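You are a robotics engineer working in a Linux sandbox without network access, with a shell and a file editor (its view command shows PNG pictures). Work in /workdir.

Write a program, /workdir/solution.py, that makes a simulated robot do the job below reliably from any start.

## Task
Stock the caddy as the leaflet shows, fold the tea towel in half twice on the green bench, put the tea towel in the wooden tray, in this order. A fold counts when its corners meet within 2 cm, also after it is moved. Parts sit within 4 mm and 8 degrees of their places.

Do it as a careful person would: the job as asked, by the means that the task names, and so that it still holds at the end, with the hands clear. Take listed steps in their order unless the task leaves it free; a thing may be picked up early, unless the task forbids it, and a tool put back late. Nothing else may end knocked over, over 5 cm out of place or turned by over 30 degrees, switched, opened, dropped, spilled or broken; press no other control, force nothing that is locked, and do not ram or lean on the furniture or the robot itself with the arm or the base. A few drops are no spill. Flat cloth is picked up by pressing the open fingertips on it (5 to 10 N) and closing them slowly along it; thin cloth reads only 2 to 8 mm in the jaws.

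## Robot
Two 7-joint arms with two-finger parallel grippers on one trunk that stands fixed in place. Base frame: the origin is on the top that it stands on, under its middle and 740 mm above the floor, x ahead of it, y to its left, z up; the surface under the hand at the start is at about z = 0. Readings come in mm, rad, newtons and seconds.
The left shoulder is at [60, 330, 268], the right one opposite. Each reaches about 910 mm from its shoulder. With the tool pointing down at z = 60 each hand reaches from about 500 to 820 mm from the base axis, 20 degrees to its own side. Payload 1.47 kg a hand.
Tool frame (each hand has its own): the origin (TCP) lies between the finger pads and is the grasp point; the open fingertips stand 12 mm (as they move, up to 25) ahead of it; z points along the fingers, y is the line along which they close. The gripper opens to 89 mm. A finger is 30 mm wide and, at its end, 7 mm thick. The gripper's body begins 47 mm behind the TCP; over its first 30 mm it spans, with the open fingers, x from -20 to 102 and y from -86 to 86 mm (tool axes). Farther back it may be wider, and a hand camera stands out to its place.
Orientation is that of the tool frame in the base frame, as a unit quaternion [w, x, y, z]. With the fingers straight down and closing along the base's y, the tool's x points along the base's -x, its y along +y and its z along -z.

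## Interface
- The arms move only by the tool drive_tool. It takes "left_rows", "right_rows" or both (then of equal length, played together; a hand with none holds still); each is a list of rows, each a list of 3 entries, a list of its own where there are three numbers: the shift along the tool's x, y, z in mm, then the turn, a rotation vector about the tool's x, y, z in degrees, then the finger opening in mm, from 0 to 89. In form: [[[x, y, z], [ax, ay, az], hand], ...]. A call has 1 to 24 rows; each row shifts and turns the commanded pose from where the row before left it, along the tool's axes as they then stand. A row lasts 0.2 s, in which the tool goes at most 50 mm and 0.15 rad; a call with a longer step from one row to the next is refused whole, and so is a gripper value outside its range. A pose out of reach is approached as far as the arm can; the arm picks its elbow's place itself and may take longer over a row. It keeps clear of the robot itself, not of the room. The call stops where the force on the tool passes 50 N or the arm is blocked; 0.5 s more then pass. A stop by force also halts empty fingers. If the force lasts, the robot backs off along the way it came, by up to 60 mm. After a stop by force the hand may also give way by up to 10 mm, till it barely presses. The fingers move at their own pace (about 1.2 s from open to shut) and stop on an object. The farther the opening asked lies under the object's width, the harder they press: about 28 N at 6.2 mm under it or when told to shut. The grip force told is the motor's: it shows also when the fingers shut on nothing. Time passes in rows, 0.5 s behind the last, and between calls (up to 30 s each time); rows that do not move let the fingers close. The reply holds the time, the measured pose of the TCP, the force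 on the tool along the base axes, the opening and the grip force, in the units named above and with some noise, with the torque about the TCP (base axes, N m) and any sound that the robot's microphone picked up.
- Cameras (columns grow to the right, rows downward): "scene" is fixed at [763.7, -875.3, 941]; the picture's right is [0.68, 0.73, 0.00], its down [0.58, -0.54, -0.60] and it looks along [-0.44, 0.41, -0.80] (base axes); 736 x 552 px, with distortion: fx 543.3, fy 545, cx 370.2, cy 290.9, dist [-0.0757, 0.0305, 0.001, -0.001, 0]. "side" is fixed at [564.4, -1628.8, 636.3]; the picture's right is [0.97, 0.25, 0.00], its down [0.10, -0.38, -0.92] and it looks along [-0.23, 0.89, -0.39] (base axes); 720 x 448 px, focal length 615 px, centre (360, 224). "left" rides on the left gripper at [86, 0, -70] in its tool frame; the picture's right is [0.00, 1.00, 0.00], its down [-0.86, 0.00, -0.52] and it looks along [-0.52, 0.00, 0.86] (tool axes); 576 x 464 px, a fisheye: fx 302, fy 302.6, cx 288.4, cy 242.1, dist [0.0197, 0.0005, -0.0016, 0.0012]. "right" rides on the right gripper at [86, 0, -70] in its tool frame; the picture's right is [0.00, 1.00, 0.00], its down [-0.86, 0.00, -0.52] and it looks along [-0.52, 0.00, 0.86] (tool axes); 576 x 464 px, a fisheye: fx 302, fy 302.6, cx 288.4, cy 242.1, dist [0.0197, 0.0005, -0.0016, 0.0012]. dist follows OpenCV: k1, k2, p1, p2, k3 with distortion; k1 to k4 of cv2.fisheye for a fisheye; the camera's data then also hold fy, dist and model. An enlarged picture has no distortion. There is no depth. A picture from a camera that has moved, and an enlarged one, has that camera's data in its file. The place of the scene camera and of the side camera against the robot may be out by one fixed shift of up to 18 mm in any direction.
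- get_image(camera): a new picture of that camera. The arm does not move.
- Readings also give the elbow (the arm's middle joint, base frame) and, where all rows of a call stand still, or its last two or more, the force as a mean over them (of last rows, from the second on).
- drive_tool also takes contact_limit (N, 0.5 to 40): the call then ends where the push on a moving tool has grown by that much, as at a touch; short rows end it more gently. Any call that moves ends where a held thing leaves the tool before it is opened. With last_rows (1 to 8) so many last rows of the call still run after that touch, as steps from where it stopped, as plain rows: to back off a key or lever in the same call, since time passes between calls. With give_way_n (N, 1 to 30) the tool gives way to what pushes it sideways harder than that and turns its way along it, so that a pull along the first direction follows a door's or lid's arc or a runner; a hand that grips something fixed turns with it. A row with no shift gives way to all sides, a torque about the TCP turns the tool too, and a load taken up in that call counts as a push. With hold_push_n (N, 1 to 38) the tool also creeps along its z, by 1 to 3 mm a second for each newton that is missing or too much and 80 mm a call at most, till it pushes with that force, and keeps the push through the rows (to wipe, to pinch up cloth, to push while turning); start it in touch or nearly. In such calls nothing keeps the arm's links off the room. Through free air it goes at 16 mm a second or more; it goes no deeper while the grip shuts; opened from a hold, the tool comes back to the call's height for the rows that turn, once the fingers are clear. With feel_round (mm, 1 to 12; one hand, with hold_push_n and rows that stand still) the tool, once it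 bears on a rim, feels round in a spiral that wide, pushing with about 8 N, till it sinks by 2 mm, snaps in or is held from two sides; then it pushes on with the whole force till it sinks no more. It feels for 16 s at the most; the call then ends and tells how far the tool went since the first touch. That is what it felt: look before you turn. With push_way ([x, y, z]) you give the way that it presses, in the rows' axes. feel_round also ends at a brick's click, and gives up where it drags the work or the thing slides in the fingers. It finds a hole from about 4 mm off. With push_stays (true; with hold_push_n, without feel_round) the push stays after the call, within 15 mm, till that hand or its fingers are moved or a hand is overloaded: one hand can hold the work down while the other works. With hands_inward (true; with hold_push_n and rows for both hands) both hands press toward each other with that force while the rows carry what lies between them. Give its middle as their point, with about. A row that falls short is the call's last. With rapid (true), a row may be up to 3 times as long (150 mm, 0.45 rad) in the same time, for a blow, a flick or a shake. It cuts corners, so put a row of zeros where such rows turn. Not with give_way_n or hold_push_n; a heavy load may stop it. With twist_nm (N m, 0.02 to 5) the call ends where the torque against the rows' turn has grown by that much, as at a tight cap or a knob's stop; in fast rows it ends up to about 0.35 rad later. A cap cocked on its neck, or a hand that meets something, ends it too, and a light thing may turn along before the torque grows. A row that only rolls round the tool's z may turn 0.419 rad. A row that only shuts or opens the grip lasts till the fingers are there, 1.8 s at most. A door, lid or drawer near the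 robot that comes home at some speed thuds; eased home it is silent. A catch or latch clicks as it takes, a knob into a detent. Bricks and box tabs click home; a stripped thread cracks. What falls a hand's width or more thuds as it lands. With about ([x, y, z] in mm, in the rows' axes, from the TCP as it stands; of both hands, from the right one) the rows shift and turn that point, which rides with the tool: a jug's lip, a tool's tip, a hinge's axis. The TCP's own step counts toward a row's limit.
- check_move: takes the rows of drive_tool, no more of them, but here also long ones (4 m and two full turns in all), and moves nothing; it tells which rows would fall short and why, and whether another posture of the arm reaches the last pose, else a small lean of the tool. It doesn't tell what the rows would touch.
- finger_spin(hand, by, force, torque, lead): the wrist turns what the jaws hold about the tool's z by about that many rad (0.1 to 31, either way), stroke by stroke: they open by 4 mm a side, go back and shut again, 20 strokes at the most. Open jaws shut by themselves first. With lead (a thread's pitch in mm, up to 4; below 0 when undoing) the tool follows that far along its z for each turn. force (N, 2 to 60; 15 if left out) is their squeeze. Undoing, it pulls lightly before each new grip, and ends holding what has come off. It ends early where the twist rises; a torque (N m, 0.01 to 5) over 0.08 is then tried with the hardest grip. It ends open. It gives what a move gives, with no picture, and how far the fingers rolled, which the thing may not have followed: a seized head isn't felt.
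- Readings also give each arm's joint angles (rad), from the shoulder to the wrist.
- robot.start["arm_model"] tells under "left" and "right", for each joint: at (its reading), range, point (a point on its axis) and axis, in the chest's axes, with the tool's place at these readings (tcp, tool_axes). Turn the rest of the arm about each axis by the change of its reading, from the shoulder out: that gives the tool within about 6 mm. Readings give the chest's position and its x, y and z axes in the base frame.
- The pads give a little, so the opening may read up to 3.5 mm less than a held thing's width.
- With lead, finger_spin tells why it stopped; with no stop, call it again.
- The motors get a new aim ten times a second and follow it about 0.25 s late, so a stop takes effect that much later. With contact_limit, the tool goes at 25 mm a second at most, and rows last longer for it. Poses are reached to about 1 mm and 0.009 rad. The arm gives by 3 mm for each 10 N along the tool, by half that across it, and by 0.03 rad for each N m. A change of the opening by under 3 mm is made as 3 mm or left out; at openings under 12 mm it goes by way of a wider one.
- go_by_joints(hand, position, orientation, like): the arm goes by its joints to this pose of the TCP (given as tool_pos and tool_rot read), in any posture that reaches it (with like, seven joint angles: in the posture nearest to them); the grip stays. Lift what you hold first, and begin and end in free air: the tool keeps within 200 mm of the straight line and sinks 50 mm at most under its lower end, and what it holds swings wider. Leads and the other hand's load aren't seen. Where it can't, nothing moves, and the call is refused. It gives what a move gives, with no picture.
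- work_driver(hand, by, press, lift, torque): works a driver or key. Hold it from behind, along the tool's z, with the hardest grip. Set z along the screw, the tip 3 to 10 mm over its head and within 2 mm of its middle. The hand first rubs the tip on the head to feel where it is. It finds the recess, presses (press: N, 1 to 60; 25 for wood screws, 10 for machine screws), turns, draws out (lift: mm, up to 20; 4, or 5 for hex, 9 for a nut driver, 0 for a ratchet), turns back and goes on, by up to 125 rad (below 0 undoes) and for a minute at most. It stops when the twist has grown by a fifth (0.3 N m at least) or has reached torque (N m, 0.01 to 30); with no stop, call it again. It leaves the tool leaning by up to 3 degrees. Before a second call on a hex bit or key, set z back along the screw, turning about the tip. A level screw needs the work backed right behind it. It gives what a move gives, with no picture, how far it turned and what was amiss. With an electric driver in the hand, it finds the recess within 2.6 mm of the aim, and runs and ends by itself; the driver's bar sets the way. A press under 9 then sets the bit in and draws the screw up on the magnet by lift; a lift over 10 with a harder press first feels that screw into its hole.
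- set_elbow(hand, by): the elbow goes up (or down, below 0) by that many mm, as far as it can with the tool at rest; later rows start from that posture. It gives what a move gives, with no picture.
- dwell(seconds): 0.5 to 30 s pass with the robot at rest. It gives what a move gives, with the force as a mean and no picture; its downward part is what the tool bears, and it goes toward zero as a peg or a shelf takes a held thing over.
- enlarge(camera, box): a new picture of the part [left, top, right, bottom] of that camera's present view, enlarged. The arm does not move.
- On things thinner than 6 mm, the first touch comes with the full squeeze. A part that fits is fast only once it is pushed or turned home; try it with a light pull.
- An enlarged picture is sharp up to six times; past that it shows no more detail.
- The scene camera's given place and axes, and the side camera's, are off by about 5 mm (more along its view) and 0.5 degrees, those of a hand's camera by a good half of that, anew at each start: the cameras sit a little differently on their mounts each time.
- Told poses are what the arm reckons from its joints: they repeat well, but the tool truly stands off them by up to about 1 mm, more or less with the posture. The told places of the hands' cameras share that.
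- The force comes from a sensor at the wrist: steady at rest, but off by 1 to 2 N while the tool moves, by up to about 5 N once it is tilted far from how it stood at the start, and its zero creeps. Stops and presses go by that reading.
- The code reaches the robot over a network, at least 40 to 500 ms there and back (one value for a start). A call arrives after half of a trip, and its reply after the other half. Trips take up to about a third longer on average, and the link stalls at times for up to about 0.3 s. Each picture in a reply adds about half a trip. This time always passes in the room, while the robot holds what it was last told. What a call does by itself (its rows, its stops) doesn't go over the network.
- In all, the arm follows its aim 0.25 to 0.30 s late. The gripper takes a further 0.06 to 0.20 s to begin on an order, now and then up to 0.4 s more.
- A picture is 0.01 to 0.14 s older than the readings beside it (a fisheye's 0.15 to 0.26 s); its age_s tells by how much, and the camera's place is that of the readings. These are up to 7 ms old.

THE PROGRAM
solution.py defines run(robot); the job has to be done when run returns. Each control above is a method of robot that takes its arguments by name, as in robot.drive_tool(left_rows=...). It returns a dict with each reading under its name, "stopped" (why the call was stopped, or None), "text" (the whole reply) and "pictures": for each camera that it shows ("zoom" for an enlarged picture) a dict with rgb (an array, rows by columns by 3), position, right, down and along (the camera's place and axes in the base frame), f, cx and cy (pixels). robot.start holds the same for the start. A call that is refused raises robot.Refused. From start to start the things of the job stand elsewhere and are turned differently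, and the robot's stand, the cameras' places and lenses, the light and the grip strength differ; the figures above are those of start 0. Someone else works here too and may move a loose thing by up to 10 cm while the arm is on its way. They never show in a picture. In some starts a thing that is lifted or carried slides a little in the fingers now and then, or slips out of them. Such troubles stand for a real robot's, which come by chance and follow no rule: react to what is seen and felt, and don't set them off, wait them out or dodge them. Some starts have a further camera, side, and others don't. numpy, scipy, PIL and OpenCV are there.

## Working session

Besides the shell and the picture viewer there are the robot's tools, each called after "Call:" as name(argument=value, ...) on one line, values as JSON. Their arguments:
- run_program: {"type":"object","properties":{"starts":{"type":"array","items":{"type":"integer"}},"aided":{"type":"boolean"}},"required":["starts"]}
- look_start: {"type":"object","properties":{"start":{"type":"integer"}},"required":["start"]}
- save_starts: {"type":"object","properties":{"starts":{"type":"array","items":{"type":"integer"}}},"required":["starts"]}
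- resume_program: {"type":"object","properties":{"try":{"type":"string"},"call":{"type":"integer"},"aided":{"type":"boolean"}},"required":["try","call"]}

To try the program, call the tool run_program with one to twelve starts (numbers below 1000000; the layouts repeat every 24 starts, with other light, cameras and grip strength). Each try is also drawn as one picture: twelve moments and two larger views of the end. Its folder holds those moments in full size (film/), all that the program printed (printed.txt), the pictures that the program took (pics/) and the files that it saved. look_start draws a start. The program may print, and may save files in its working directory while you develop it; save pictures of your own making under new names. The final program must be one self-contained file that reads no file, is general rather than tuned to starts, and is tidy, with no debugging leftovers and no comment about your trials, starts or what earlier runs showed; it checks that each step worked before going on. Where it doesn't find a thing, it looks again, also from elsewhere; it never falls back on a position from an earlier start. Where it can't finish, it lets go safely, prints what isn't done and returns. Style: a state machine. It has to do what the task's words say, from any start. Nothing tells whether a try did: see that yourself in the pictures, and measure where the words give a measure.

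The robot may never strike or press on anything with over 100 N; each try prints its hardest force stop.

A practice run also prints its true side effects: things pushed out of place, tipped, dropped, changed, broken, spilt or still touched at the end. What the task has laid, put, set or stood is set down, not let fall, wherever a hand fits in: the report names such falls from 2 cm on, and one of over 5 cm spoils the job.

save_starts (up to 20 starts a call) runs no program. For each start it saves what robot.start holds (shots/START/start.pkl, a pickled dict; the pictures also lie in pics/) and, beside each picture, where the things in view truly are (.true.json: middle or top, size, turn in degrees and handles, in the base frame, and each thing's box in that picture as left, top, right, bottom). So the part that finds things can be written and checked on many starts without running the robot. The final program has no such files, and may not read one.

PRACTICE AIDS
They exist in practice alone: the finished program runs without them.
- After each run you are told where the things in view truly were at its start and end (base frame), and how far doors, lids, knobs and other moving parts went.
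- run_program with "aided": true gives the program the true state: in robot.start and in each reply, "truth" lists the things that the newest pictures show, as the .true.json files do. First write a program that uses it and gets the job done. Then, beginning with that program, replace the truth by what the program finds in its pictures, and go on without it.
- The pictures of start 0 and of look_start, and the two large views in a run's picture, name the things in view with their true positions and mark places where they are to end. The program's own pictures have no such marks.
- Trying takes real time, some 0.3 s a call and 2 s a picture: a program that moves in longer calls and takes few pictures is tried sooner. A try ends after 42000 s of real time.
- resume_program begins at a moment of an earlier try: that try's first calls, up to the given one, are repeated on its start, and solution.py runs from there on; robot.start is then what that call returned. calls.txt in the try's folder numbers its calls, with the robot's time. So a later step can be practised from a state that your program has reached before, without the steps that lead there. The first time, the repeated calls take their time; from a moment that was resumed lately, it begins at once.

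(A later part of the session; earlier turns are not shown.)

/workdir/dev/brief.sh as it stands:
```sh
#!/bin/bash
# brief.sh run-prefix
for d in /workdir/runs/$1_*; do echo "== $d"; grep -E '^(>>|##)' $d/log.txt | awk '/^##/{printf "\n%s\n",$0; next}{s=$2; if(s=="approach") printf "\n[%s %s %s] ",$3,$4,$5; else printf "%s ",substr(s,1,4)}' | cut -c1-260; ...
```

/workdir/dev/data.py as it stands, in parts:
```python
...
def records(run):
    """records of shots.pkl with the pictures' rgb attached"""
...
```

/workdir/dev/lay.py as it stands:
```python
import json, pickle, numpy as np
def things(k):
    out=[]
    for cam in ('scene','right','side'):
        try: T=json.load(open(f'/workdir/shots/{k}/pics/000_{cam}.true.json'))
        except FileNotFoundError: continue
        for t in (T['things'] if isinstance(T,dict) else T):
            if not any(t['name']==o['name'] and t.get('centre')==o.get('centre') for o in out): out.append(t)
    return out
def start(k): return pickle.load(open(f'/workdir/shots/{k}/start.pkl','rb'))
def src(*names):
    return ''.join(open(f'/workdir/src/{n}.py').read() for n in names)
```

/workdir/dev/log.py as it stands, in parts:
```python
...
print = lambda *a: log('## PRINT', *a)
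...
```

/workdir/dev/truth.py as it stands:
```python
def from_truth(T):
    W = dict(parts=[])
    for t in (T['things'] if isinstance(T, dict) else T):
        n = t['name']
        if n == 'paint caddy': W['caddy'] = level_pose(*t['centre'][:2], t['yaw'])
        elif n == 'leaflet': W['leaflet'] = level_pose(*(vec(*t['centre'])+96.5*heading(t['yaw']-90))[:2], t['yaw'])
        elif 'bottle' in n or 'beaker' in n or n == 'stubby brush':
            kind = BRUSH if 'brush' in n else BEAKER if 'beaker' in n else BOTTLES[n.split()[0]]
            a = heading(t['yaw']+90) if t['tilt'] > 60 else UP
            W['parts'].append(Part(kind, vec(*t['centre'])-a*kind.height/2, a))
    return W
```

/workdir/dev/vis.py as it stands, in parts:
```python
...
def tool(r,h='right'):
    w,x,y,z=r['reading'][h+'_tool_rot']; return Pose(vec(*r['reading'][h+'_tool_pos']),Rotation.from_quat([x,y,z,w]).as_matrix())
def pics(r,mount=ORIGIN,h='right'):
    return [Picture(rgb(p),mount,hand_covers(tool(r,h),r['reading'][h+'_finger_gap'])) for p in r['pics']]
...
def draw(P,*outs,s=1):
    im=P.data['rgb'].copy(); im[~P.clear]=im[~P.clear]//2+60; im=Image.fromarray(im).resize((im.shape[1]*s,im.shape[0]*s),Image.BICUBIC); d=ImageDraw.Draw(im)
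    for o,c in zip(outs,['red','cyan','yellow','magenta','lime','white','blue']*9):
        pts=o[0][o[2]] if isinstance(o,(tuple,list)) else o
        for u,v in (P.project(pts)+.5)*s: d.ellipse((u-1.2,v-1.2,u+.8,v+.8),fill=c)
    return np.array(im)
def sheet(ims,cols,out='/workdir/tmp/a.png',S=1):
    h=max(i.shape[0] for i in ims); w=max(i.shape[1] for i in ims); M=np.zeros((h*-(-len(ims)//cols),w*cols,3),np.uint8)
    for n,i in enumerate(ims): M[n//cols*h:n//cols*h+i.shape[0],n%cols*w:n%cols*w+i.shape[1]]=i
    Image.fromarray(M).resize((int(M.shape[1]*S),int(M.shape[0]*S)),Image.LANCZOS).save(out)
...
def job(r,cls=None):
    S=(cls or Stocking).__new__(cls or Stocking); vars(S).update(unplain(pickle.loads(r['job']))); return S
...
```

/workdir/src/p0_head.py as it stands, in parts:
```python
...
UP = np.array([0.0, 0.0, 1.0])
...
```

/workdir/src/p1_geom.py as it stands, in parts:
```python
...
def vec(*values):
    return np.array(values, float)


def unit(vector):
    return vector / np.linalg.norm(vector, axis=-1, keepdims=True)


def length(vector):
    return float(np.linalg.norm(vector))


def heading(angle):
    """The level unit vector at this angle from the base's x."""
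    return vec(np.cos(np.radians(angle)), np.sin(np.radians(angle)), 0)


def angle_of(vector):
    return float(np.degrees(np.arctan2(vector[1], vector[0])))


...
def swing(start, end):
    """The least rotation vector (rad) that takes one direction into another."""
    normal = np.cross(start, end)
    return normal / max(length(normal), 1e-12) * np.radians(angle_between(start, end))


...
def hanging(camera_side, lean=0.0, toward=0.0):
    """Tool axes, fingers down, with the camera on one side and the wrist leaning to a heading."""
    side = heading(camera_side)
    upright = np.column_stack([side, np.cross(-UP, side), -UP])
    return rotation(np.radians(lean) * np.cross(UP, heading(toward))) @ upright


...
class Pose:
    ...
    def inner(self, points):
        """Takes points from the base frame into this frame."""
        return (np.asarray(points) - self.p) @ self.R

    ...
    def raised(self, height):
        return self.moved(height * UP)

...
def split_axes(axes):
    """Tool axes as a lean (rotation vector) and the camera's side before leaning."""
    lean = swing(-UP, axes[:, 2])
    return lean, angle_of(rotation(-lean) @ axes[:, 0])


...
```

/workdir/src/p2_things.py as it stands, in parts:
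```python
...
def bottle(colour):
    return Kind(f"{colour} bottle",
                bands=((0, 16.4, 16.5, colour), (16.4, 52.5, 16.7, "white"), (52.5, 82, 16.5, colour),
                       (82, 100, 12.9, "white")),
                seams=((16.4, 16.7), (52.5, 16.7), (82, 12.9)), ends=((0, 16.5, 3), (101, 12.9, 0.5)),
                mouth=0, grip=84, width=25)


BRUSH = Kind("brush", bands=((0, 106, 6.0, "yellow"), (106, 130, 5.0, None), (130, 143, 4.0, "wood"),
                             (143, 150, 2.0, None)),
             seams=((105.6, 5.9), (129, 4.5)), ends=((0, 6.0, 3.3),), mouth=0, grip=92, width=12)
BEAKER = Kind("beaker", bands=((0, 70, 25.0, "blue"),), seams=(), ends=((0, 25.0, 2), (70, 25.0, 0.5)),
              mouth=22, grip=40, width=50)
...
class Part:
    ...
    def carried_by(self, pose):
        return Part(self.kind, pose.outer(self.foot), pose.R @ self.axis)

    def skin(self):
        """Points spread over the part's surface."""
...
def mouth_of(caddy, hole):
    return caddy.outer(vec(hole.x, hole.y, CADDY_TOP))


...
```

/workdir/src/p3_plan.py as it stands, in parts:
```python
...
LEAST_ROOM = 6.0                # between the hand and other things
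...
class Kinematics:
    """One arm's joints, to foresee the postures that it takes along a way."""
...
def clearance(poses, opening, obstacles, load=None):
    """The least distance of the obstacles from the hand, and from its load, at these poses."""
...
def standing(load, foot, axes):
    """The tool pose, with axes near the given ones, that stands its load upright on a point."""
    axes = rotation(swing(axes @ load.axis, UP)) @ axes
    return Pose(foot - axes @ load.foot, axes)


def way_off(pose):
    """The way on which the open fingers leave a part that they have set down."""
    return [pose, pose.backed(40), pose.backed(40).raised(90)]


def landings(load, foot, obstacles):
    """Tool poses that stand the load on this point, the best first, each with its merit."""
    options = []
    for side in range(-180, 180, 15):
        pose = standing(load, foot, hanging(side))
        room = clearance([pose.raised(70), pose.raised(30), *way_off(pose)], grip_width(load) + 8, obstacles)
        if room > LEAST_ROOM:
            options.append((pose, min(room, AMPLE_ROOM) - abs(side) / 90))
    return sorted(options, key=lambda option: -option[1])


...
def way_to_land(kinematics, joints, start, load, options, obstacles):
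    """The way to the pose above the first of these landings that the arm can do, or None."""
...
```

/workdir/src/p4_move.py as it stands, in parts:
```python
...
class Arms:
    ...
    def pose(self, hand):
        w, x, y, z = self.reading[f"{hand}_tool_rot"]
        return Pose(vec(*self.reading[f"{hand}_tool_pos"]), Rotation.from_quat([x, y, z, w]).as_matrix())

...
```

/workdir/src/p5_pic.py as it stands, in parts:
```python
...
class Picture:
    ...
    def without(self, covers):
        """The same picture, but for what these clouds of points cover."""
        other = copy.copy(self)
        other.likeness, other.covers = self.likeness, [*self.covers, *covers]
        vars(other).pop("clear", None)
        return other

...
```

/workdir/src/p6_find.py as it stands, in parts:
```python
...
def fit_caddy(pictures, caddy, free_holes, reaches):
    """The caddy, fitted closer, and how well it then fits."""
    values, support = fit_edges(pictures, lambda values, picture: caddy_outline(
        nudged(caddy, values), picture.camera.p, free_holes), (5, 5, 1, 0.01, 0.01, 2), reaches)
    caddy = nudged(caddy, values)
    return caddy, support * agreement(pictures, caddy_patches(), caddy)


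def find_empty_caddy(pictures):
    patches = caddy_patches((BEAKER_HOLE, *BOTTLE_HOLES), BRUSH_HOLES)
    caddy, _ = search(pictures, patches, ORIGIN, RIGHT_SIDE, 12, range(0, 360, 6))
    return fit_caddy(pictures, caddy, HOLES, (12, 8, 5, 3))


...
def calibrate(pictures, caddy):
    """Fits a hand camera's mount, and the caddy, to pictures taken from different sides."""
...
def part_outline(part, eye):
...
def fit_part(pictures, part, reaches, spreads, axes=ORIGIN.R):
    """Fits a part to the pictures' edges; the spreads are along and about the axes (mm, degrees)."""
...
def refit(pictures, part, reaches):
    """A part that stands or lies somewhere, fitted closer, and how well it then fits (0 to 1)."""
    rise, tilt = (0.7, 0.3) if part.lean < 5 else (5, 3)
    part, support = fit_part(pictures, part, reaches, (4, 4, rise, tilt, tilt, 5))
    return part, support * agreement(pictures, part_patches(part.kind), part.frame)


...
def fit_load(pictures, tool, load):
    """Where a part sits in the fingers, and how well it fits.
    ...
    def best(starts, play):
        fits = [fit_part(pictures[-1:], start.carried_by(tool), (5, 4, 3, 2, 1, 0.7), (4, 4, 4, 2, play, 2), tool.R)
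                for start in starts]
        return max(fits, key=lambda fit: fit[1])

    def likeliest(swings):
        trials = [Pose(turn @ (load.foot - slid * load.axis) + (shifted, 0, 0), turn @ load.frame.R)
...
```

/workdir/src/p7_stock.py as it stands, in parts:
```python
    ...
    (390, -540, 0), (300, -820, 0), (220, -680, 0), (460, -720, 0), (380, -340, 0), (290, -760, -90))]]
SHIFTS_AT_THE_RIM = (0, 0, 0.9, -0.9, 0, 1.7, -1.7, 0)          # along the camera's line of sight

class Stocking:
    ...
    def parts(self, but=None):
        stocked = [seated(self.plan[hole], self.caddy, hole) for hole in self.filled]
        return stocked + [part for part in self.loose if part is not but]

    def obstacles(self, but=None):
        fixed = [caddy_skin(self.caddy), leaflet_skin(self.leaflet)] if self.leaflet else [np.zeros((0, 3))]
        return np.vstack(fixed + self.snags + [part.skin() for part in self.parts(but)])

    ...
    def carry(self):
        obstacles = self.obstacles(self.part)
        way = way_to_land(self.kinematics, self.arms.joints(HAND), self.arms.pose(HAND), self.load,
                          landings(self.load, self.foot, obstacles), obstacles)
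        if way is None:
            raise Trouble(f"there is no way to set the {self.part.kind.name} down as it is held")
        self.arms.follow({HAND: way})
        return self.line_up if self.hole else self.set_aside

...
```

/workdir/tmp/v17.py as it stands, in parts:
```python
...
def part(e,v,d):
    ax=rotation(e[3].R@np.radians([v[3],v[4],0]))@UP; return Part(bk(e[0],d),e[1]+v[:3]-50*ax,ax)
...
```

```bash
cd /workdir && python3 - <<'E'
p='src/p2_things.py'; s=open(p).read()
a=s.index('                bands=((0, 16.4'); b=s.index('                mouth=0, grip=84')
s=s[:a]+'''                bands=((0, 13.7, 16.25, colour), (13.7, 49.7, 16.5, "white"), (49.7, 78, 16.35, colour),
                       (80, 100, 12.85, "white")),
                seams=((13.7, 16.5), (49.7, 16.5), (80, 12.85)), ends=((0, 16.25, 0.75), (100, 12.85, 0.8)),
'''+s[b:]
s=s.replace('bands=((0, 70, 25.0, "blue"),), seams=(), ends=((0, 25.0, 2), (70, 25.0, 0.5))','bands=((0, 70, 25.1, "blue"),), seams=(), ends=((0, 25.1, 2.1), (70, 25.1, 0))')
open(p,'w').write(s)
E
cat > tmp/v18.py <<'E'
exec(open('/workdir/dev/vis.py').read())
E={}
for run in sorted(glob.glob(sys.argv[1])):
  R=records(run); V=pics(R[0])[:1]+pics(R[1])[:1]+pics(R[2])[:1]
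  c0,m,f=calibrate(V,find_empty_caddy(V)[0])
  for i,r in enumerate(R):
    if r['tag']=='pick': load0=job(r).load; n=0
    if r['tag']!='line_up': continue
    n+=1
    if n>2: continue
    S=job(r); P=pics(r,m); T=tool(r); l,f=fit_load(P,T,load0); part=l.carried_by(T)
    Q=[p.without([x.skin() for x in [part,*S.parts(S.part)]]) for p in P]; c,f2=fit_caddy(Q,c0,S.free_holes,(6,4,3,2,1))
    t=[t for t in r['truth'] if t.get('foot_top_z',[0])[0]>40][0]; tc=from_truth(r['truth'])['caddy']
    e=(part.middle-mouth_of(c,S.hole))-(vec(*t['centre'])-mouth_of(tc,S.hole)); sight=heading(angle_of(part.foot-P[0].camera.p))
    E.setdefault(l.kind.name.split()[-1],[]).append([e@sight,e@np.cross(UP,sight),e[2]])
    print(run[-2:],i,l.kind.name[:6],'%.2f %.2f'%(f,f2),'err sight/side/z',np.array(E[l.kind.name.split()[-1]][-1]),'swing %.1f lean %.1f true %d'%(np.degrees(swing(load0.axis,l.axis))[1],part.lean,t['tilt']),'caddy',c.p-tc.p)
for k,v in E.items(): print(k,np.mean(v,0),np.std(v,0))
E
python3 tmp/v18.py 'runs/020_*'
```

```text
t1 8 brush 0.98 0.81 err sight/side/z [ 0.56  0.35 -0.92] swing 0.0 lean 1.3 true 2 caddy [ 0.74 -0.09  0.53]
t1 12 brush 0.94 0.81 err sight/side/z [ 0.27  0.94 -0.66] swing 0.0 lean 1.1 true 1 caddy [0.59 0.37 0.56]
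t1 16 brush 0.94 0.79 err sight/side/z [ 0.33  1.42 -0.46] swing -0.0 lean 1.1 true 1 caddy [0.41 0.07 0.41]
t1 17 brush 0.95 0.80 err sight/side/z [ 0.08  0.96 -0.84] swing -0.0 lean 2.9 true 3 caddy [ 0.39 -0.09  0.38]
t1 31 brush 0.92 0.80 err sight/side/z [ 0.28  1.34 -0.9 ] swing -0.0 lean 0.6 true 0 caddy [0.12 0.09 0.67]
t1 35 beaker 0.99 0.65 err sight/side/z [-0.04  0.01 -0.32] swing -0.0 lean 0.1 true 0 caddy [-0.17 -0.67  0.49]
t1 39 purple 0.97 0.63 err sight/side/z [ 0.7   0.75 -1.03] swing 0.8 lean 0.2 true 0 caddy [ 0.17 -0.61  0.6 ]
t1 43 orange 0.96 0.59 err sight/side/z [ 0.85  0.93 -0.64] swing 0.8 lean 0.3 true 1 caddy [ 0.29 -0.43  0.64]
t1 44 orange 0.96 0.58 err sight/side/z [ 1.26  0.93 -1.13] swing 1.1 lean 0.2 true 0 caddy [ 0.42 -0.68  0.46]
t1 49 black  0.84 0.66 err sight/side/z [-0.58  0.41  2.33] swing 0.0 lean 0.1 true 1 caddy [ 0.41 -0.53 -0.2 ]
t3 8 brush 0.95 0.72 err sight/side/z [0.52 0.16 0.07] swing -0.0 lean 1.9 true 1 caddy [ 0.41 -0.86  0.3 ]
t3 34 brush 0.97 0.71 err sight/side/z [ 0.44 -0.22 -0.49] swing -0.0 lean 1.1 true 1 caddy [ 0.48 -0.89  0.44]
t3 38 brush 0.98 0.74 err sight/side/z [ 0.01  0.54 -0.76] swing -0.0 lean 3.7 true 4 caddy [ 0.28 -0.64  0.68]
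t3 39 brush 0.84 0.73 err sight/side/z [ 3.99  1.31 -3.95] swing 0.0 lean 1.0 true 1 caddy [ 0.37 -0.81  0.93]
t3 45 beaker 0.91 0.58 err sight/side/z [-0.25 -0.63  0.18] swing -0.0 lean 0.4 true 0 caddy [ 0.03 -1.15 -0.2 ]
t3 49 purple 0.91 0.58 err sight/side/z [-0.97 -0.45  1.05] swing -0.0 lean 0.3 true 1 caddy [ 0.33 -1.1   0.57]
t3 53 orange 0.98 0.59 err sight/side/z [ 0.23 -0.18  0.05] swing 0.0 lean 0.2 true 0 caddy [ 0.15 -1.24  0.55]
t3 57 black  0.96 0.59 err sight/side/z [ 0.05 -0.46 -0.21] swing 0.0 lean 0.8 true 1 caddy [ 1.22 -1.34  0.36]
t9 8 brush 0.92 0.76 err sight/side/z [ 9.3   0.99 -6.57] swing -0.0 lean 1.7 true 2 caddy [-1.    0.14  1.07]
t9 12 brush 0.93 0.77 err sight/side/z [-0.02  1.1  -0.59] swing 0.0 lean 1.0 true 1 caddy [-0.87  0.1   0.55]
t9 13 brush 0.94 0.78 err sight/side/z [ 0.13  1.54 -0.93] swing 0.0 lean 1.3 true 2 caddy [-0.87  0.23  0.43]
t9 17 brush 0.83 0.70 err sight/side/z [-0.31  0.81 -0.48] swing -0.0 lean 0.8 true 1 caddy [-1.    0.03  0.85]
t9 18 brush 0.87 0.70 err sight/side/z [ 0.08  0.83 -0.89] swing -0.0 lean 1.2 true 2 caddy [-0.97 -0.13  0.77]
t9 23 beaker 0.99 0.69 err sight/side/z [-0.11  0.32 -1.05] swing -0.0 lean 0.9 true 1 caddy [-0.44 -0.03  0.67]
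t9 27 purple 0.97 0.66 err sight/side/z [0.39 0.5  0.  ] swing 0.0 lean 0.3 true 0 caddy [-0.44 -0.02  0.39]
t9 31 orange 0.95 0.61 err sight/side/z [0.36 0.95 0.92] swing 0.0 lean 0.1 true 1 caddy [-0.7   0.31 -0.08]
t9 35 black  0.95 0.62 err sight/side/z [0.1  0.91 0.99] swing 0.0 lean 0.6 true 0 caddy [-0.78  0.37 -0.81]
brush [ 1.12  0.86 -1.31] [2.48 0.49 1.71]
beaker [-0.13 -0.1  -0.4 ] [0.08 0.4  0.5 ]
bottle [0.24 0.43 0.23] [0.62 0.55 1.03]
```

```bash
cd /workdir && python3 - <<'E'
p='src/p6_find.py'; s=open(p).read()
s=s.replace('''        return max(fits, key=lambda fit: fit[1])

    def likeliest''','''        return max(fits, key=lambda fit: fit[1] - 0.03 * length(np.cross(tool.inner(fit[0].foot) - load.foot, load.axis)))

    def likeliest''')
open(p,'w').write(s)
E
python3 tmp/v18.py 'runs/020_*' | tail -3
cat > tmp/v19.py <<'E'
exec(open('/workdir/dev/vis.py').read())
R=records('runs/020_start3'); st=pickle.load(open('shots/3/start.pkl','rb')); K=Kinematics(st,'right')
r=R[11]; S=job(r); S.kinematics=K; T=tool(r); q=vec(*r['reading']['right_joint angles']); ob=S.obstacles(None)
S.part=[p for p in S.loose if length(p.foot-S.part.foot)<1e-6][0]; ob=S.obstacles(S.part)
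print(S.foot,S.load)
for load in (S.load,Part(BRUSH,vec(52.83,1.52,48.63),unit(vec(-.88,-.01,-.47)))):
    L=landings(load,S.foot,ob); print([(round(split_axes(p.R)[1]),round(m,1)) for p,m in L])
    print([ (round(split_axes(l[0].R)[1]), bool(way_to_land(K,q,T,load,[l],ob))) for l in L])
    print([(side,round(clearance([pose.raised(70), pose.raised(30), *way_off(pose)], 20, ob),1)) for side in range(-180,180,15) for pose in [standing(load,S.foot,hanging(side))]])
E
python3 tmp/v19.py
```

```text
brush [ 0.69  0.89 -1.06] [1.24 0.5  1.04]
beaker [-0.13 -0.1  -0.4 ] [0.08 0.4  0.51]
bottle [0.25 0.43 0.21] [0.63 0.55 1.05]
[ 160.14 -606.11    3.41] Part(kind=Kind(name='brush', bands=((0, 106, 6.0, 'yellow'), (106, 130, 5.0, None), (130, 143, 4.0, 'wood'), (143, 150, 2.0, None)), seams=((105.6, 5.9), (129, 4.5)), ends=((0, 6.0, 3.3),), mouth=0, grip=92, width=12), foot=array([52.55, -0.  , 50.38]), axis=array([-0.86, -0.  , -0.52]))
[(-30, np.float64(6.9))]
[(-30, True)]
[(-180, np.float64(0.0)), (-165, np.float64(0.0)), (-150, np.float64(0.0)), (-135, np.float64(0.0)), (-120, np.float64(0.0)), (-105, np.float64(0.0)), (-90, np.float64(0.0)), (-75, np.float64(0.0)), (-60, np.float64(0.0)), (-45, np.float64(0.0)), (-30, np.float64(7.3)), (-15, np.float64(0.0)), (0, np.float64(0.0)), (15, np.float64(1.3)), (30, np.float64(0.0)), (45, np.float64(0.0)), (60, np.float64(0.0)), (75, np.float64(0.0)), (90, np.float64(0.0)), (105, np.float64(0.0)), (120, np.float64(0.0)), (135, np.float64(0.0)), (150, np.float64(0.0)), (165, np.float64(0.0))]
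[]
[]
[(-180, np.float64(0.0)), (-165, np.float64(0.0)), (-150, np.float64(0.0)), (-135, np.float64(0.0)), (-120, np.float64(0.0)), (-105, np.float64(0.0)), (-90, np.float64(0.0)), (-75, np.float64(0.0)), (-60, np.float64(0.0)), (-45, np.float64(0.0)), (-30, np.float64(4.3)), (-15, np.float64(0.0)), (0, np.float64(0.0)), (15, np.float64(0.0)), (30, np.float64(0.0)), (45, np.float64(0.0)), (60, np.float64(0.0)), (75, np.float64(0.0)), (90, np.float64(0.0)), (105, np.float64(0.0)), (120, np.float64(0.0)), (135, np.float64(0.0)), (150, np.float64(0.0)), (165, np.float64(0.0))]
```

```bash
cd /workdir && cat > tmp/v20.py <<'E'
exec(open('/workdir/dev/vis.py').read())
ims=[]
for run,i,js in (('runs/020_start3',37,(38,39)),('runs/020_start9',7,(8,)),('runs/020_start9',16,(17,))):
  R=records(run); load0=job(R[i]).load; V=pics(R[0])[:1]+pics(R[1])[:1]+pics(R[2])[:1]; c0,m,f=calibrate(V,find_empty_caddy(V)[0])
  for j in js:
    r=R[j]; P=pics(r,m); T=tool(r); l,s=fit_load(P,T,load0); p=l.carried_by(T); print(s,l.foot-load0.foot)
    ims.append(draw(P[1],part_outline(p,P[1].camera.p),s=2)[100:1100,376:776])
sheet(ims,4)
E
python3 tmp/v20.py
```

```text
0.9830508474576272 [-1.26 -0.13 -4.3 ]
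0.8412698412698413 [ 0.29 -0.58  0.76]
0.9076923076923077 [-1.55  1.58  0.08]
0.8333333333333334 [-0.58  1.27 -2.73]
```

View /workdir/tmp/a.png

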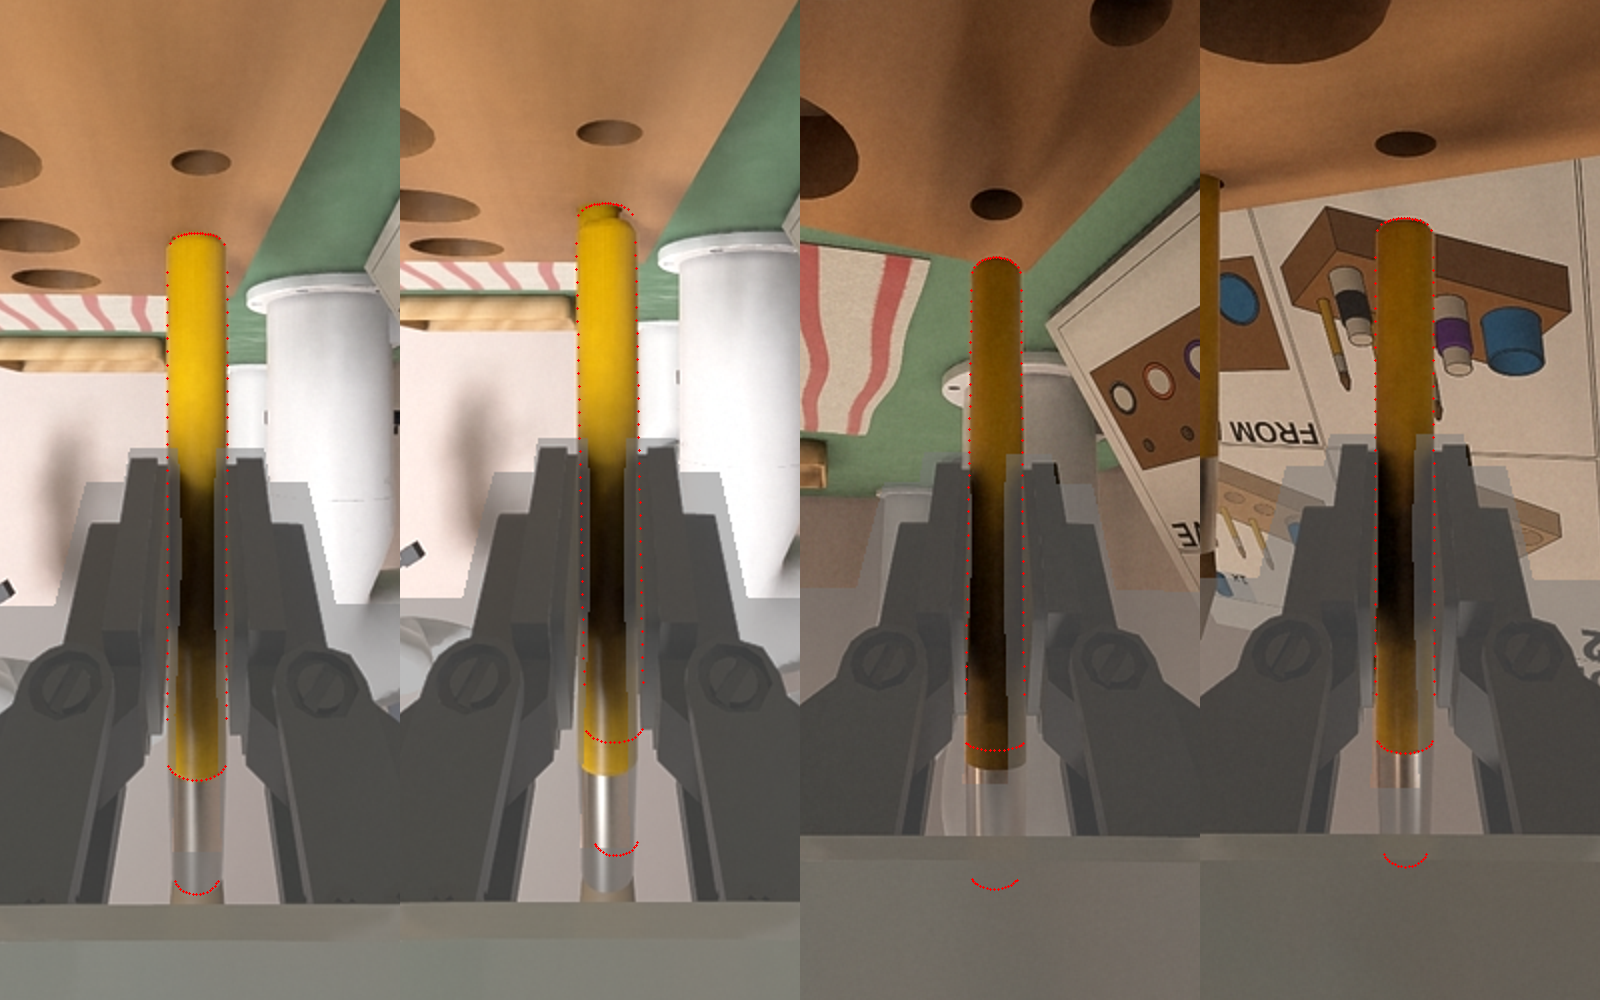

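```bash
cd /workdir && python3 - <<'E'
p='src/p6_find.py'; s=open(p).read()
s=s.replace('''        fits = [fit_part(pictures[-1:], start.carried_by(tool), (5, 4, 3, 2, 1, 0.7), (4, 4, 4, 2, play, 2), tool.R)
                for start in starts]
''','''        fits = [fit_part(pictures[-1:], start.carried_by(tool), reaches, (4, 4, 4, 2, play, 2), tool.R)
                for start in starts for reaches in ((2, 1, 0.7), (5, 4, 3, 2, 1, 0.7))]
''')
open(p,'w').write(s)
p='src/p3_plan.py'; s=open(p).read()
s=s.replace("def landings(load, foot, obstacles):","def landings(load, foot, obstacles, least_room=LEAST_ROOM):").replace('''        if room > LEAST_ROOM:
            options.append((pose,''','''        if room > least_room:
            options.append((pose,''')
open(p,'w').write(s)
p='src/p7_stock.py'; s=open(p).read()
s=s.replace("landings(self.load, self.foot, obstacles), obstacles)","landings(self.load, self.foot, obstacles, LEAST_ROOM / 3), obstacles)")
s=s.replace("(0, 0, 0.9, -0.9, 0, 1.7, -1.7, 0)          #","(0, 0, 1.2, -1.2, 0, 2.4, -2.4, 3.6)        #")
open(p,'w').write(s)
E
python3 tmp/v18.py 'runs/020_*' | tail -3
ls runs; grep -h '##' runs/01[4-6]*/log.txt | cut -c1-200 | head -70
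```

```text
brush [ 0.69  0.88 -1.06] [1.24 0.5  1.04]
beaker [-0.13 -0.1  -0.4 ] [0.08 0.4  0.51]
bottle [0.24 0.43 0.23] [0.63 0.55 1.05]
003_start0
004_start0
005_start2
006_start2
006_start3
006_start4
006_start5
007_start14
008_start14
008_start15
008_start16
008_start2
008_start4
008_start8
009_start0
009_start1
009_start12
009_start13
009_start14
009_start16
009_start18
009_start2
009_start4
009_start6
009_start7
009_start8
010_start2
011_start2
012_start13
012_start14
012_start2
012_start4
012_start5
012_start8
013_start14
013_start2
013_start4
013_start8
014_start8
015_start8
016_start3
016_start9
017_start3
017_start9
018_start1
018_start10
018_start13
018_start15
018_start16
018_start19
018_start20
018_start4
018_start5
018_start6
018_start7
018_start9
019_start2
020_start1
020_start3
020_start9
## variant {'off': 68, 'x0': 215, 'T': 42, 'end': (388, 42)}
## fold2 [[369, -250, 4], [376, -244, 6], [366, -243, 1], [368, -250, 2]] d01 9 d23 7 max 11 top 22.0 open 0.27 mid [456.0, -179.0, 3.0]
## gripF 84.3 None r: err [-0.4, 0.1, -0.1] 0.2deg F[-0.6, 0.1, 2.9] gap 4.4(28.2)
## gripF [[375, -249, 4], [384, -244, 6], [368, -243, 1], [370, -249, 2]] d01 10 d23 6 max 17 top 30.0 open 0.27 mid [460.0, -179.0, 6.0]
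## hang 92.2 None r: err [0.0, -0.5, -0.7] 0.2deg F[0.0, 0.0, -0.2] gap 4.0(27.7)
## hang [[249, -50, 38], [243, -47, 49], [260, -52, 32], [253, -52, 29]] d01 13 d23 8 max 25 top 219.0 open 0.06 mid [238.0, 11.0, 125.0]
## in 98.0 None r: err [0.1, -0.3, 0.4] 0.3deg F[-0.2, -0.2, 0.4] gap 4.0(27.7)
## in [[247, -60, 8], [256, -58, 11], [245, -61, 6], [241, -57, 7]] d01 10 d23 6 max 16 top 61.0 open 0.26 mid [329.0, 10.0, 18.0]
## tray [[247, -60, 8], [256, -58, 11], [245, -61, 6], [241, -57, 7]] d01 10 d23 6 max 16 top 23.0 open 0.28 mid [331.0, 10.0, 9.0]
## variant {'off': 42, 'x0': 215, 'T': 42, 'end': (388, 42)}
## fold2 [[369, -250, 4], [376, -244, 6], [366, -243, 1], [368, -250, 2]] d01 9 d23 7 max 11 top 22.0 open 0.27 mid [456.0, -179.0, 3.0]
## gripF 84.3 None r: err [0.5, -0.2, 1.0] 0.6deg F[-0.8, 0.1, 2.6] gap 4.4(28.6)
## gripF [[377, -251, 4], [390, -249, 6], [373, -245, 1], [376, -251, 2]] d01 13 d23 7 max 18 top 31.0 open 0.26 mid [463.0, -180.0, 7.0]
## hang 92.0 None r: err [-2.4, -1.8, -1.9] 0.3deg F[-0.2, 0.0, -0.4] gap 4.4(28.1)
## hang [[231, -63, 41], [228, -59, 56], [237, -78, 39], [231, -80, 42]] d01 16 d23 7 max 27 top 219.0 open 0.08 mid [237.0, 2.0, 126.0]
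## in 97.7 None r: err [0.6, 0.2, 0.6] 0.4deg F[-0.2, -0.2, 0.4] gap 4.0(27.9)
## in [[245, -57, 8], [257, -55, 11], [249, -61, 6], [246, -63, 8]] d01 13 d23 4 max 14 top 61.0 open 0.24 mid [333.0, 6.0, 21.0]
## tray [[243, -57, 8], [254, -54, 11], [249, -61, 6], [246, -63, 8]] d01 12 d23 4 max 12 top 30.0 open 0.27 mid [336.0, 5.0, 12.0]
```

```bash
cd /workdir && for s in 2 4 8 14; do echo == $s; grep -h '##' runs/013_start$s/log.txt | cut -c1-170; done; ls runs/013_start8/pics | tr '\n' ' '; cat dev/mont.py
```

```text
== 2
## variant {'T': 42, 'd': 26, 'Z': 165, 'E': -15, 'x0': 232, 'x': 362, 'm': 36}
## joints 10.4 None [0.389, -0.62, -0.775, 2.747, -0.534, 0.939, -1.501] [337.1, -437.8, 132.6]
## pinch1 22.2 None l: err [0.0, -1.9, 1.0] 0.5deg F[-1.1, -0.4, 8.5] gap 6.5(3.3) r: err [0.9, -0.1, 0.6] 0.5deg F[0.0, 0.7, 7.5] gap 2.0(28.0)
## fold1 [[541, -249, -1], [537, -247, -2], [183, -240, 1], [183, -244, 3]] d01 5 d23 4 max 358 top 22.0 open 0.49 mid [358.0, -178.0, 4.0]
## gripA0 [[541, -249, -1], [537, -247, -2], [183, -240, 1], [183, -244, 3]] d01 5 d23 4 max 358 top 22.0 open 0.49 mid [358.0, -178.0, 4.0]
## gripA 51.7 stopped in row 3 (right hand): the force on the tool passed its limit at 56 N (the readings are from after the stop); the commanded pose is now the measured
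## gripA [[541, -249, -1], [537, -247, -2], [183, -240, 1], [183, -244, 3]] d01 5 d23 4 max 358 top 22.0 open 0.49 mid [358.0, -178.0, 4.0]
## pulled [[541, -250, -1], [537, -247, -2], [183, -240, 1], [183, -244, 3]] d01 5 d23 4 max 358 top 22.0 open 0.49 mid [358.0, -178.0, 4.0]
## pulled2 [[541, -250, -1], [537, -247, -2], [183, -240, 1], [183, -244, 3]] d01 5 d23 4 max 358 top 22.0 open 0.49 mid [358.0, -178.0, 4.0]
## top [[541, -250, -1], [537, -247, -2], [183, -240, 1], [183, -244, 3]] d01 5 d23 4 max 358 top 22.0 open 0.49 mid [358.0, -178.0, 4.0]
## laid2 [[541, -250, -1], [537, -247, -2], [183, -240, 1], [183, -244, 3]] d01 5 d23 4 max 358 top 22.0 open 0.49 mid [358.0, -178.0, 4.0]
## fold2 [[541, -250, -1], [537, -247, -2], [183, -240, 1], [183, -244, 3]] d01 5 d23 4 max 358 top 22.0 open 0.49 mid [358.0, -178.0, 4.0]
== 4
## variant {'T': 42, 'd': 26, 'Z': 178, 'E': -15, 'x0': 232, 'x': 362, 'm': 22}
## joints 10.5 None [0.387, -0.625, -0.78, 2.752, -0.539, 0.932, -1.501] [337.5, -438.3, 131.9]
## pinch1 18.6 None l: err [0.3, -2.9, 0.4] 0.6deg F[-1.4, 0.5, 8.4] gap 2.5(27.6) r: err [1.1, -0.8, 0.6] 0.5deg F[0.3, 0.8, 4.8] gap 2.0(25.6)
## fold1 [[544, -245, -3], [538, -242, -3], [182, -238, 1], [181, -245, 3]] d01 7 d23 7 max 363 top 16.0 open 0.51 mid [358.0, -176.0, 2.0]
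## gripA0 [[544, -245, -3], [538, -242, -3], [182, -238, 1], [181, -245, 3]] d01 7 d23 7 max 363 top 16.0 open 0.51 mid [358.0, -176.0, 2.0]
## gripA 48.2 stopped in row 3 (right hand): the force on the tool passed its limit at 55 N (the readings are from after the stop); the commanded pose is now the measured
## gripA [[544, -245, -3], [538, -242, -3], [182, -238, 1], [181, -245, 3]] d01 7 d23 7 max 363 top 16.0 open 0.51 mid [358.0, -176.0, 2.0]
## pulled [[544, -245, -3], [538, -242, -3], [182, -238, 1], [181, -245, 3]] d01 7 d23 7 max 363 top 16.0 open 0.51 mid [358.0, -176.0, 2.0]
## pulled2 [[544, -245, -3], [538, -242, -3], [182, -238, 1], [181, -245, 3]] d01 7 d23 7 max 363 top 16.0 open 0.51 mid [358.0, -176.0, 2.0]
## top [[544, -245, -3], [538, -242, -3], [182, -238, 1], [181, -245, 3]] d01 7 d23 7 max 363 top 16.0 open 0.51 mid [358.0, -176.0, 2.0]
## laid2 [[544, -245, -3], [538, -242, -3], [182, -238, 1], [181, -245, 3]] d01 7 d23 7 max 363 top 16.0 open 0.51 mid [358.0, -176.0, 2.0]
## fold2 [[544, -245, -3], [538, -242, -3], [182, -238, 1], [181, -245, 3]] d01 7 d23 7 max 363 top 16.0 open 0.51 mid [358.0, -176.0, 2.0]
== 8
## variant {'T': 42, 'd': 26, 'Z': 150, 'E': -15, 'x0': 232, 'x': 362, 'm': 48}
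## joints 10.8 None [0.391, -0.62, -0.782, 2.744, -0.531, 0.939, -1.508] [337.6, -438.6, 132.4]
## pinch1 23.9 None l: err [0.8, -2.3, 0.7] 0.6deg F[-0.3, 0.0, 8.3] gap 2.4(27.9) r: err [1.3, -0.6, 0.4] 0.5deg F[0.1, 0.8, 5.0] gap 2.0(27.7)
## fold1 [[545, -245, -4], [541, -240, -4], [181, -238, 1], [182, -244, 3]] d01 6 d23 6 max 364 top 17.0 open 0.52 mid [359.0, -175.0, 2.0]
## gripA0 [[545, -245, -4], [541, -240, -4], [181, -238, 1], [182, -244, 3]] d01 6 d23 6 max 364 top 17.0 open 0.52 mid [359.0, -175.0, 2.0]
## gripA 56.5 None r: err [-0.4, -0.1, 0.5] 0.3deg F[0.2, -0.1, 2.4] gap 2.8(28.1)
## gripA [[542, -244, 16], [541, -236, 10], [182, -238, 1], [182, -244, 3]] d01 10 d23 6 max 360 top 18.0 open 0.51 mid [359.0, -175.0, 3.0]
## pulled [[656, -245, 116], [656, -238, 112], [353, -242, 1], [355, -249, 3]] d01 8 d23 8 max 324 top 116.0 open 0.45 mid [523.0, -178.0, 22.0]
## pulled2 [[666, -245, 117], [666, -238, 113], [366, -243, 1], [368, -250, 3]] d01 8 d23 8 max 322 top 117.0 open 0.44 mid [534.0, -178.0, 22.0]
## top [[454, -244, 135], [468, -240, 136], [366, -243, 1], [368, -250, 3]] d01 15 d23 8 max 169 top 137.0 open 0.28 mid [478.0, -179.0, 29.0]
## laid2 [[375, -249, 22], [381, -242, 23], [366, -243, 1], [368, -250, 3]] d01 9 d23 8 max 27 top 29.0 open 0.27 mid [456.0, -179.0, 4.0]
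## fold2 [[369, -250, 4], [376, -244, 6], [366, -243, 1], [368, -250, 2]] d01 9 d23 7 max 11 top 22.0 open 0.27 mid [456.0, -179.0, 3.0]
## gripF0 [[369, -250, 4], [376, -244, 6], [366, -243, 1], [368, -250, 2]] d01 9 d23 7 max 11 top 22.0 open 0.27 mid [456.0, -179.0, 3.0]
## gripF 88.0 None r: err [-0.3, 0.3, 1.9] 0.6deg F[-2.6, -0.4, 7.8] gap 4.4(27.6)
## gripF [[378, -248, 4], [387, -243, 6], [370, -242, 1], [372, -249, 2]] d01 10 d23 7 max 18 top 29.0 open 0.27 mid [462.0, -178.0, 6.0]
## hang 96.2 None r: err [0.5, -0.6, -0.1] 0.2deg F[-0.1, -0.1, -0.2] gap 4.0(28.0)
## hang [[252, -50, 37], [246, -47, 48], [262, -60, 35], [256, -52, 28]] d01 13 d23 12 max 24 top 217.0 open 0.06 mid [242.0, 11.0, 124.0]
## in [[239, -56, 8], [249, -54, 11], [251, -62, 6], [235, -57, 6]] d01 11 d23 17 max 17 top 48.0 open 0.25 mid [328.0, 10.0, 13.0]
## tray [[239, -56, 8], [249, -54, 11], [251, -62, 6], [235, -57, 6]] d01 11 d23 17 max 17 top 29.0 open 0.28 mid [330.0, 10.0, 10.0]
== 14
## variant {'T': 42, 'd': 26, 'Z': 165, 'E': -15, 'x0': 222, 'x': 356, 'm': 36}
## joints 10.4 None [0.391, -0.621, -0.785, 2.745, -0.529, 0.935, -1.511] [338.2, -438.5, 132.8]
## pinch1 23.5 None l: err [0.9, -1.8, 1.5] 0.4deg F[-1.0, -0.1, 8.4] gap 5.6(3.5) r: err [1.3, -0.6, 0.8] 0.6deg F[0.2, 0.5, 5.2] gap 2.1(26.1)
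## fold1 [[537, -247, 2], [532, -243, 1], [177, -243, 1], [178, -246, 3]] d01 6 d23 4 max 360 top 21.0 open 0.51 mid [351.0, -177.0, 3.0]
## gripA0 [[537, -247, 2], [532, -243, 1], [177, -243, 1], [178, -246, 3]] d01 6 d23 4 max 360 top 21.0 open 0.51 mid [351.0, -177.0, 3.0]
## gripA 53.1 stopped in row 2 (right hand): the force on the tool passed its limit at 62 N (the readings are from after the stop); the commanded pose is now the measured
## gripA [[537, -247, 2], [532, -243, 1], [177, -243, 1], [178, -246, 3]] d01 6 d23 4 max 360 top 21.0 open 0.51 mid [351.0, -177.0, 3.0]
## pulled [[537, -247, 2], [532, -243, 1], [177, -243, 1], [178, -246, 3]] d01 6 d23 4 max 360 top 21.0 open 0.51 mid [351.0, -177.0, 3.0]
## pulled2 [[537, -247, 2], [532, -243, 1], [177, -243, 1], [178, -246, 3]] d01 6 d23 4 max 360 top 21.0 open 0.51 mid [351.0, -177.0, 3.0]
## top [[537, -247, 2], [532, -243, 1], [177, -243, 1], [178, -246, 3]] d01 6 d23 4 max 360 top 21.0 open 0.51 mid [351.0, -177.0, 3.0]
## laid2 [[537, -247, 2], [532, -243, 1], [177, -243, 1], [178, -246, 3]] d01 6 d23 4 max 360 top 21.0 open 0.51 mid [351.0, -177.0, 3.0]
## fold2 [[537, -247, 2], [532, -243, 1], [177, -243, 1], [178, -246, 3]] d01 6 d23 4 max 360 top 21.0 open 0.51 mid [351.0, -177.0, 3.0]
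000_left.json 000_left.png 000_right.json 000_right.png 000_scene.json 000_scene.png 000_side.json 000_side.png 019_zoom.json 019_zoom.png 021_right.json 021_right.png 026_right.json 026_right.png 029_right.json 029_right.png 030_zoom.json 030_zoom.png 032_zoom.json 032_zoom.png 034_right.json 034_right.png 037_zoom.json 037_zoom.png 038_right.json 038_right.png 041_zoom.json 041_zoom.png 042_right.json 042_right.png 047_zoom.json 047_zoom.png 048_right.json 048_right.png 050_right.json 050_right.png 055_right.json 055_right.png 058_right.json 058_right.png 059_zoom.json 059_zoom.png 063_zoom.json 063_zoom.png 064_right.json 064_right.png 067_zoom.json 067_zoom.png 071_zoom.json 071_zoom.png 072_right.json 072_right.png #!/usr/bin/env python3
"""mont.py out.png cols files...  (suffix :r rotates 180; env S scales)"""
import sys, os
from PIL import Image, ImageDraw
out, cols, *fs = sys.argv[1:]; cols=int(cols); S=float(os.environ.get('S',1))
ims=[]
for f in fs:
    r=f.endswith(':r'); f=f[:-2] if r else f
    im=Image.open(f).convert('RGB')
    if r: im=im.rotate(180)
    if S!=1: im=im.resize((int(im.width*S),int(im.height*S)),Image.LANCZOS)
    ImageDraw.Draw(im).text((3,3),'/'.join(f.split('/')[-3::2]),fill=(255,0,255)); ims.append(im)
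w=max(i.width for i in ims); h=max(i.height for i in ims)
M=Image.new('RGB',(w*cols,h*((len(ims)+cols-1)//cols)))
for k,i in enumerate(ims): M.paste(i,(w*(k%cols),h*(k//cols)))
M.save(out)
```

```bash
cd /workdir/runs/013_start8/pics && S=0.75 python3 /workdir/dev/mont.py /workdir/tmp/a.png 4 019_zoom.png 021_right.png 029_right.png 032_zoom.png 034_right.png 037_zoom.png 038_right.png 041_zoom.png 042_right.png 047_zoom.png 048_right.png 058_right.png 063_zoom.png 064_right.png 071_zoom.png 072_right.png
```

```text
(no output)
```

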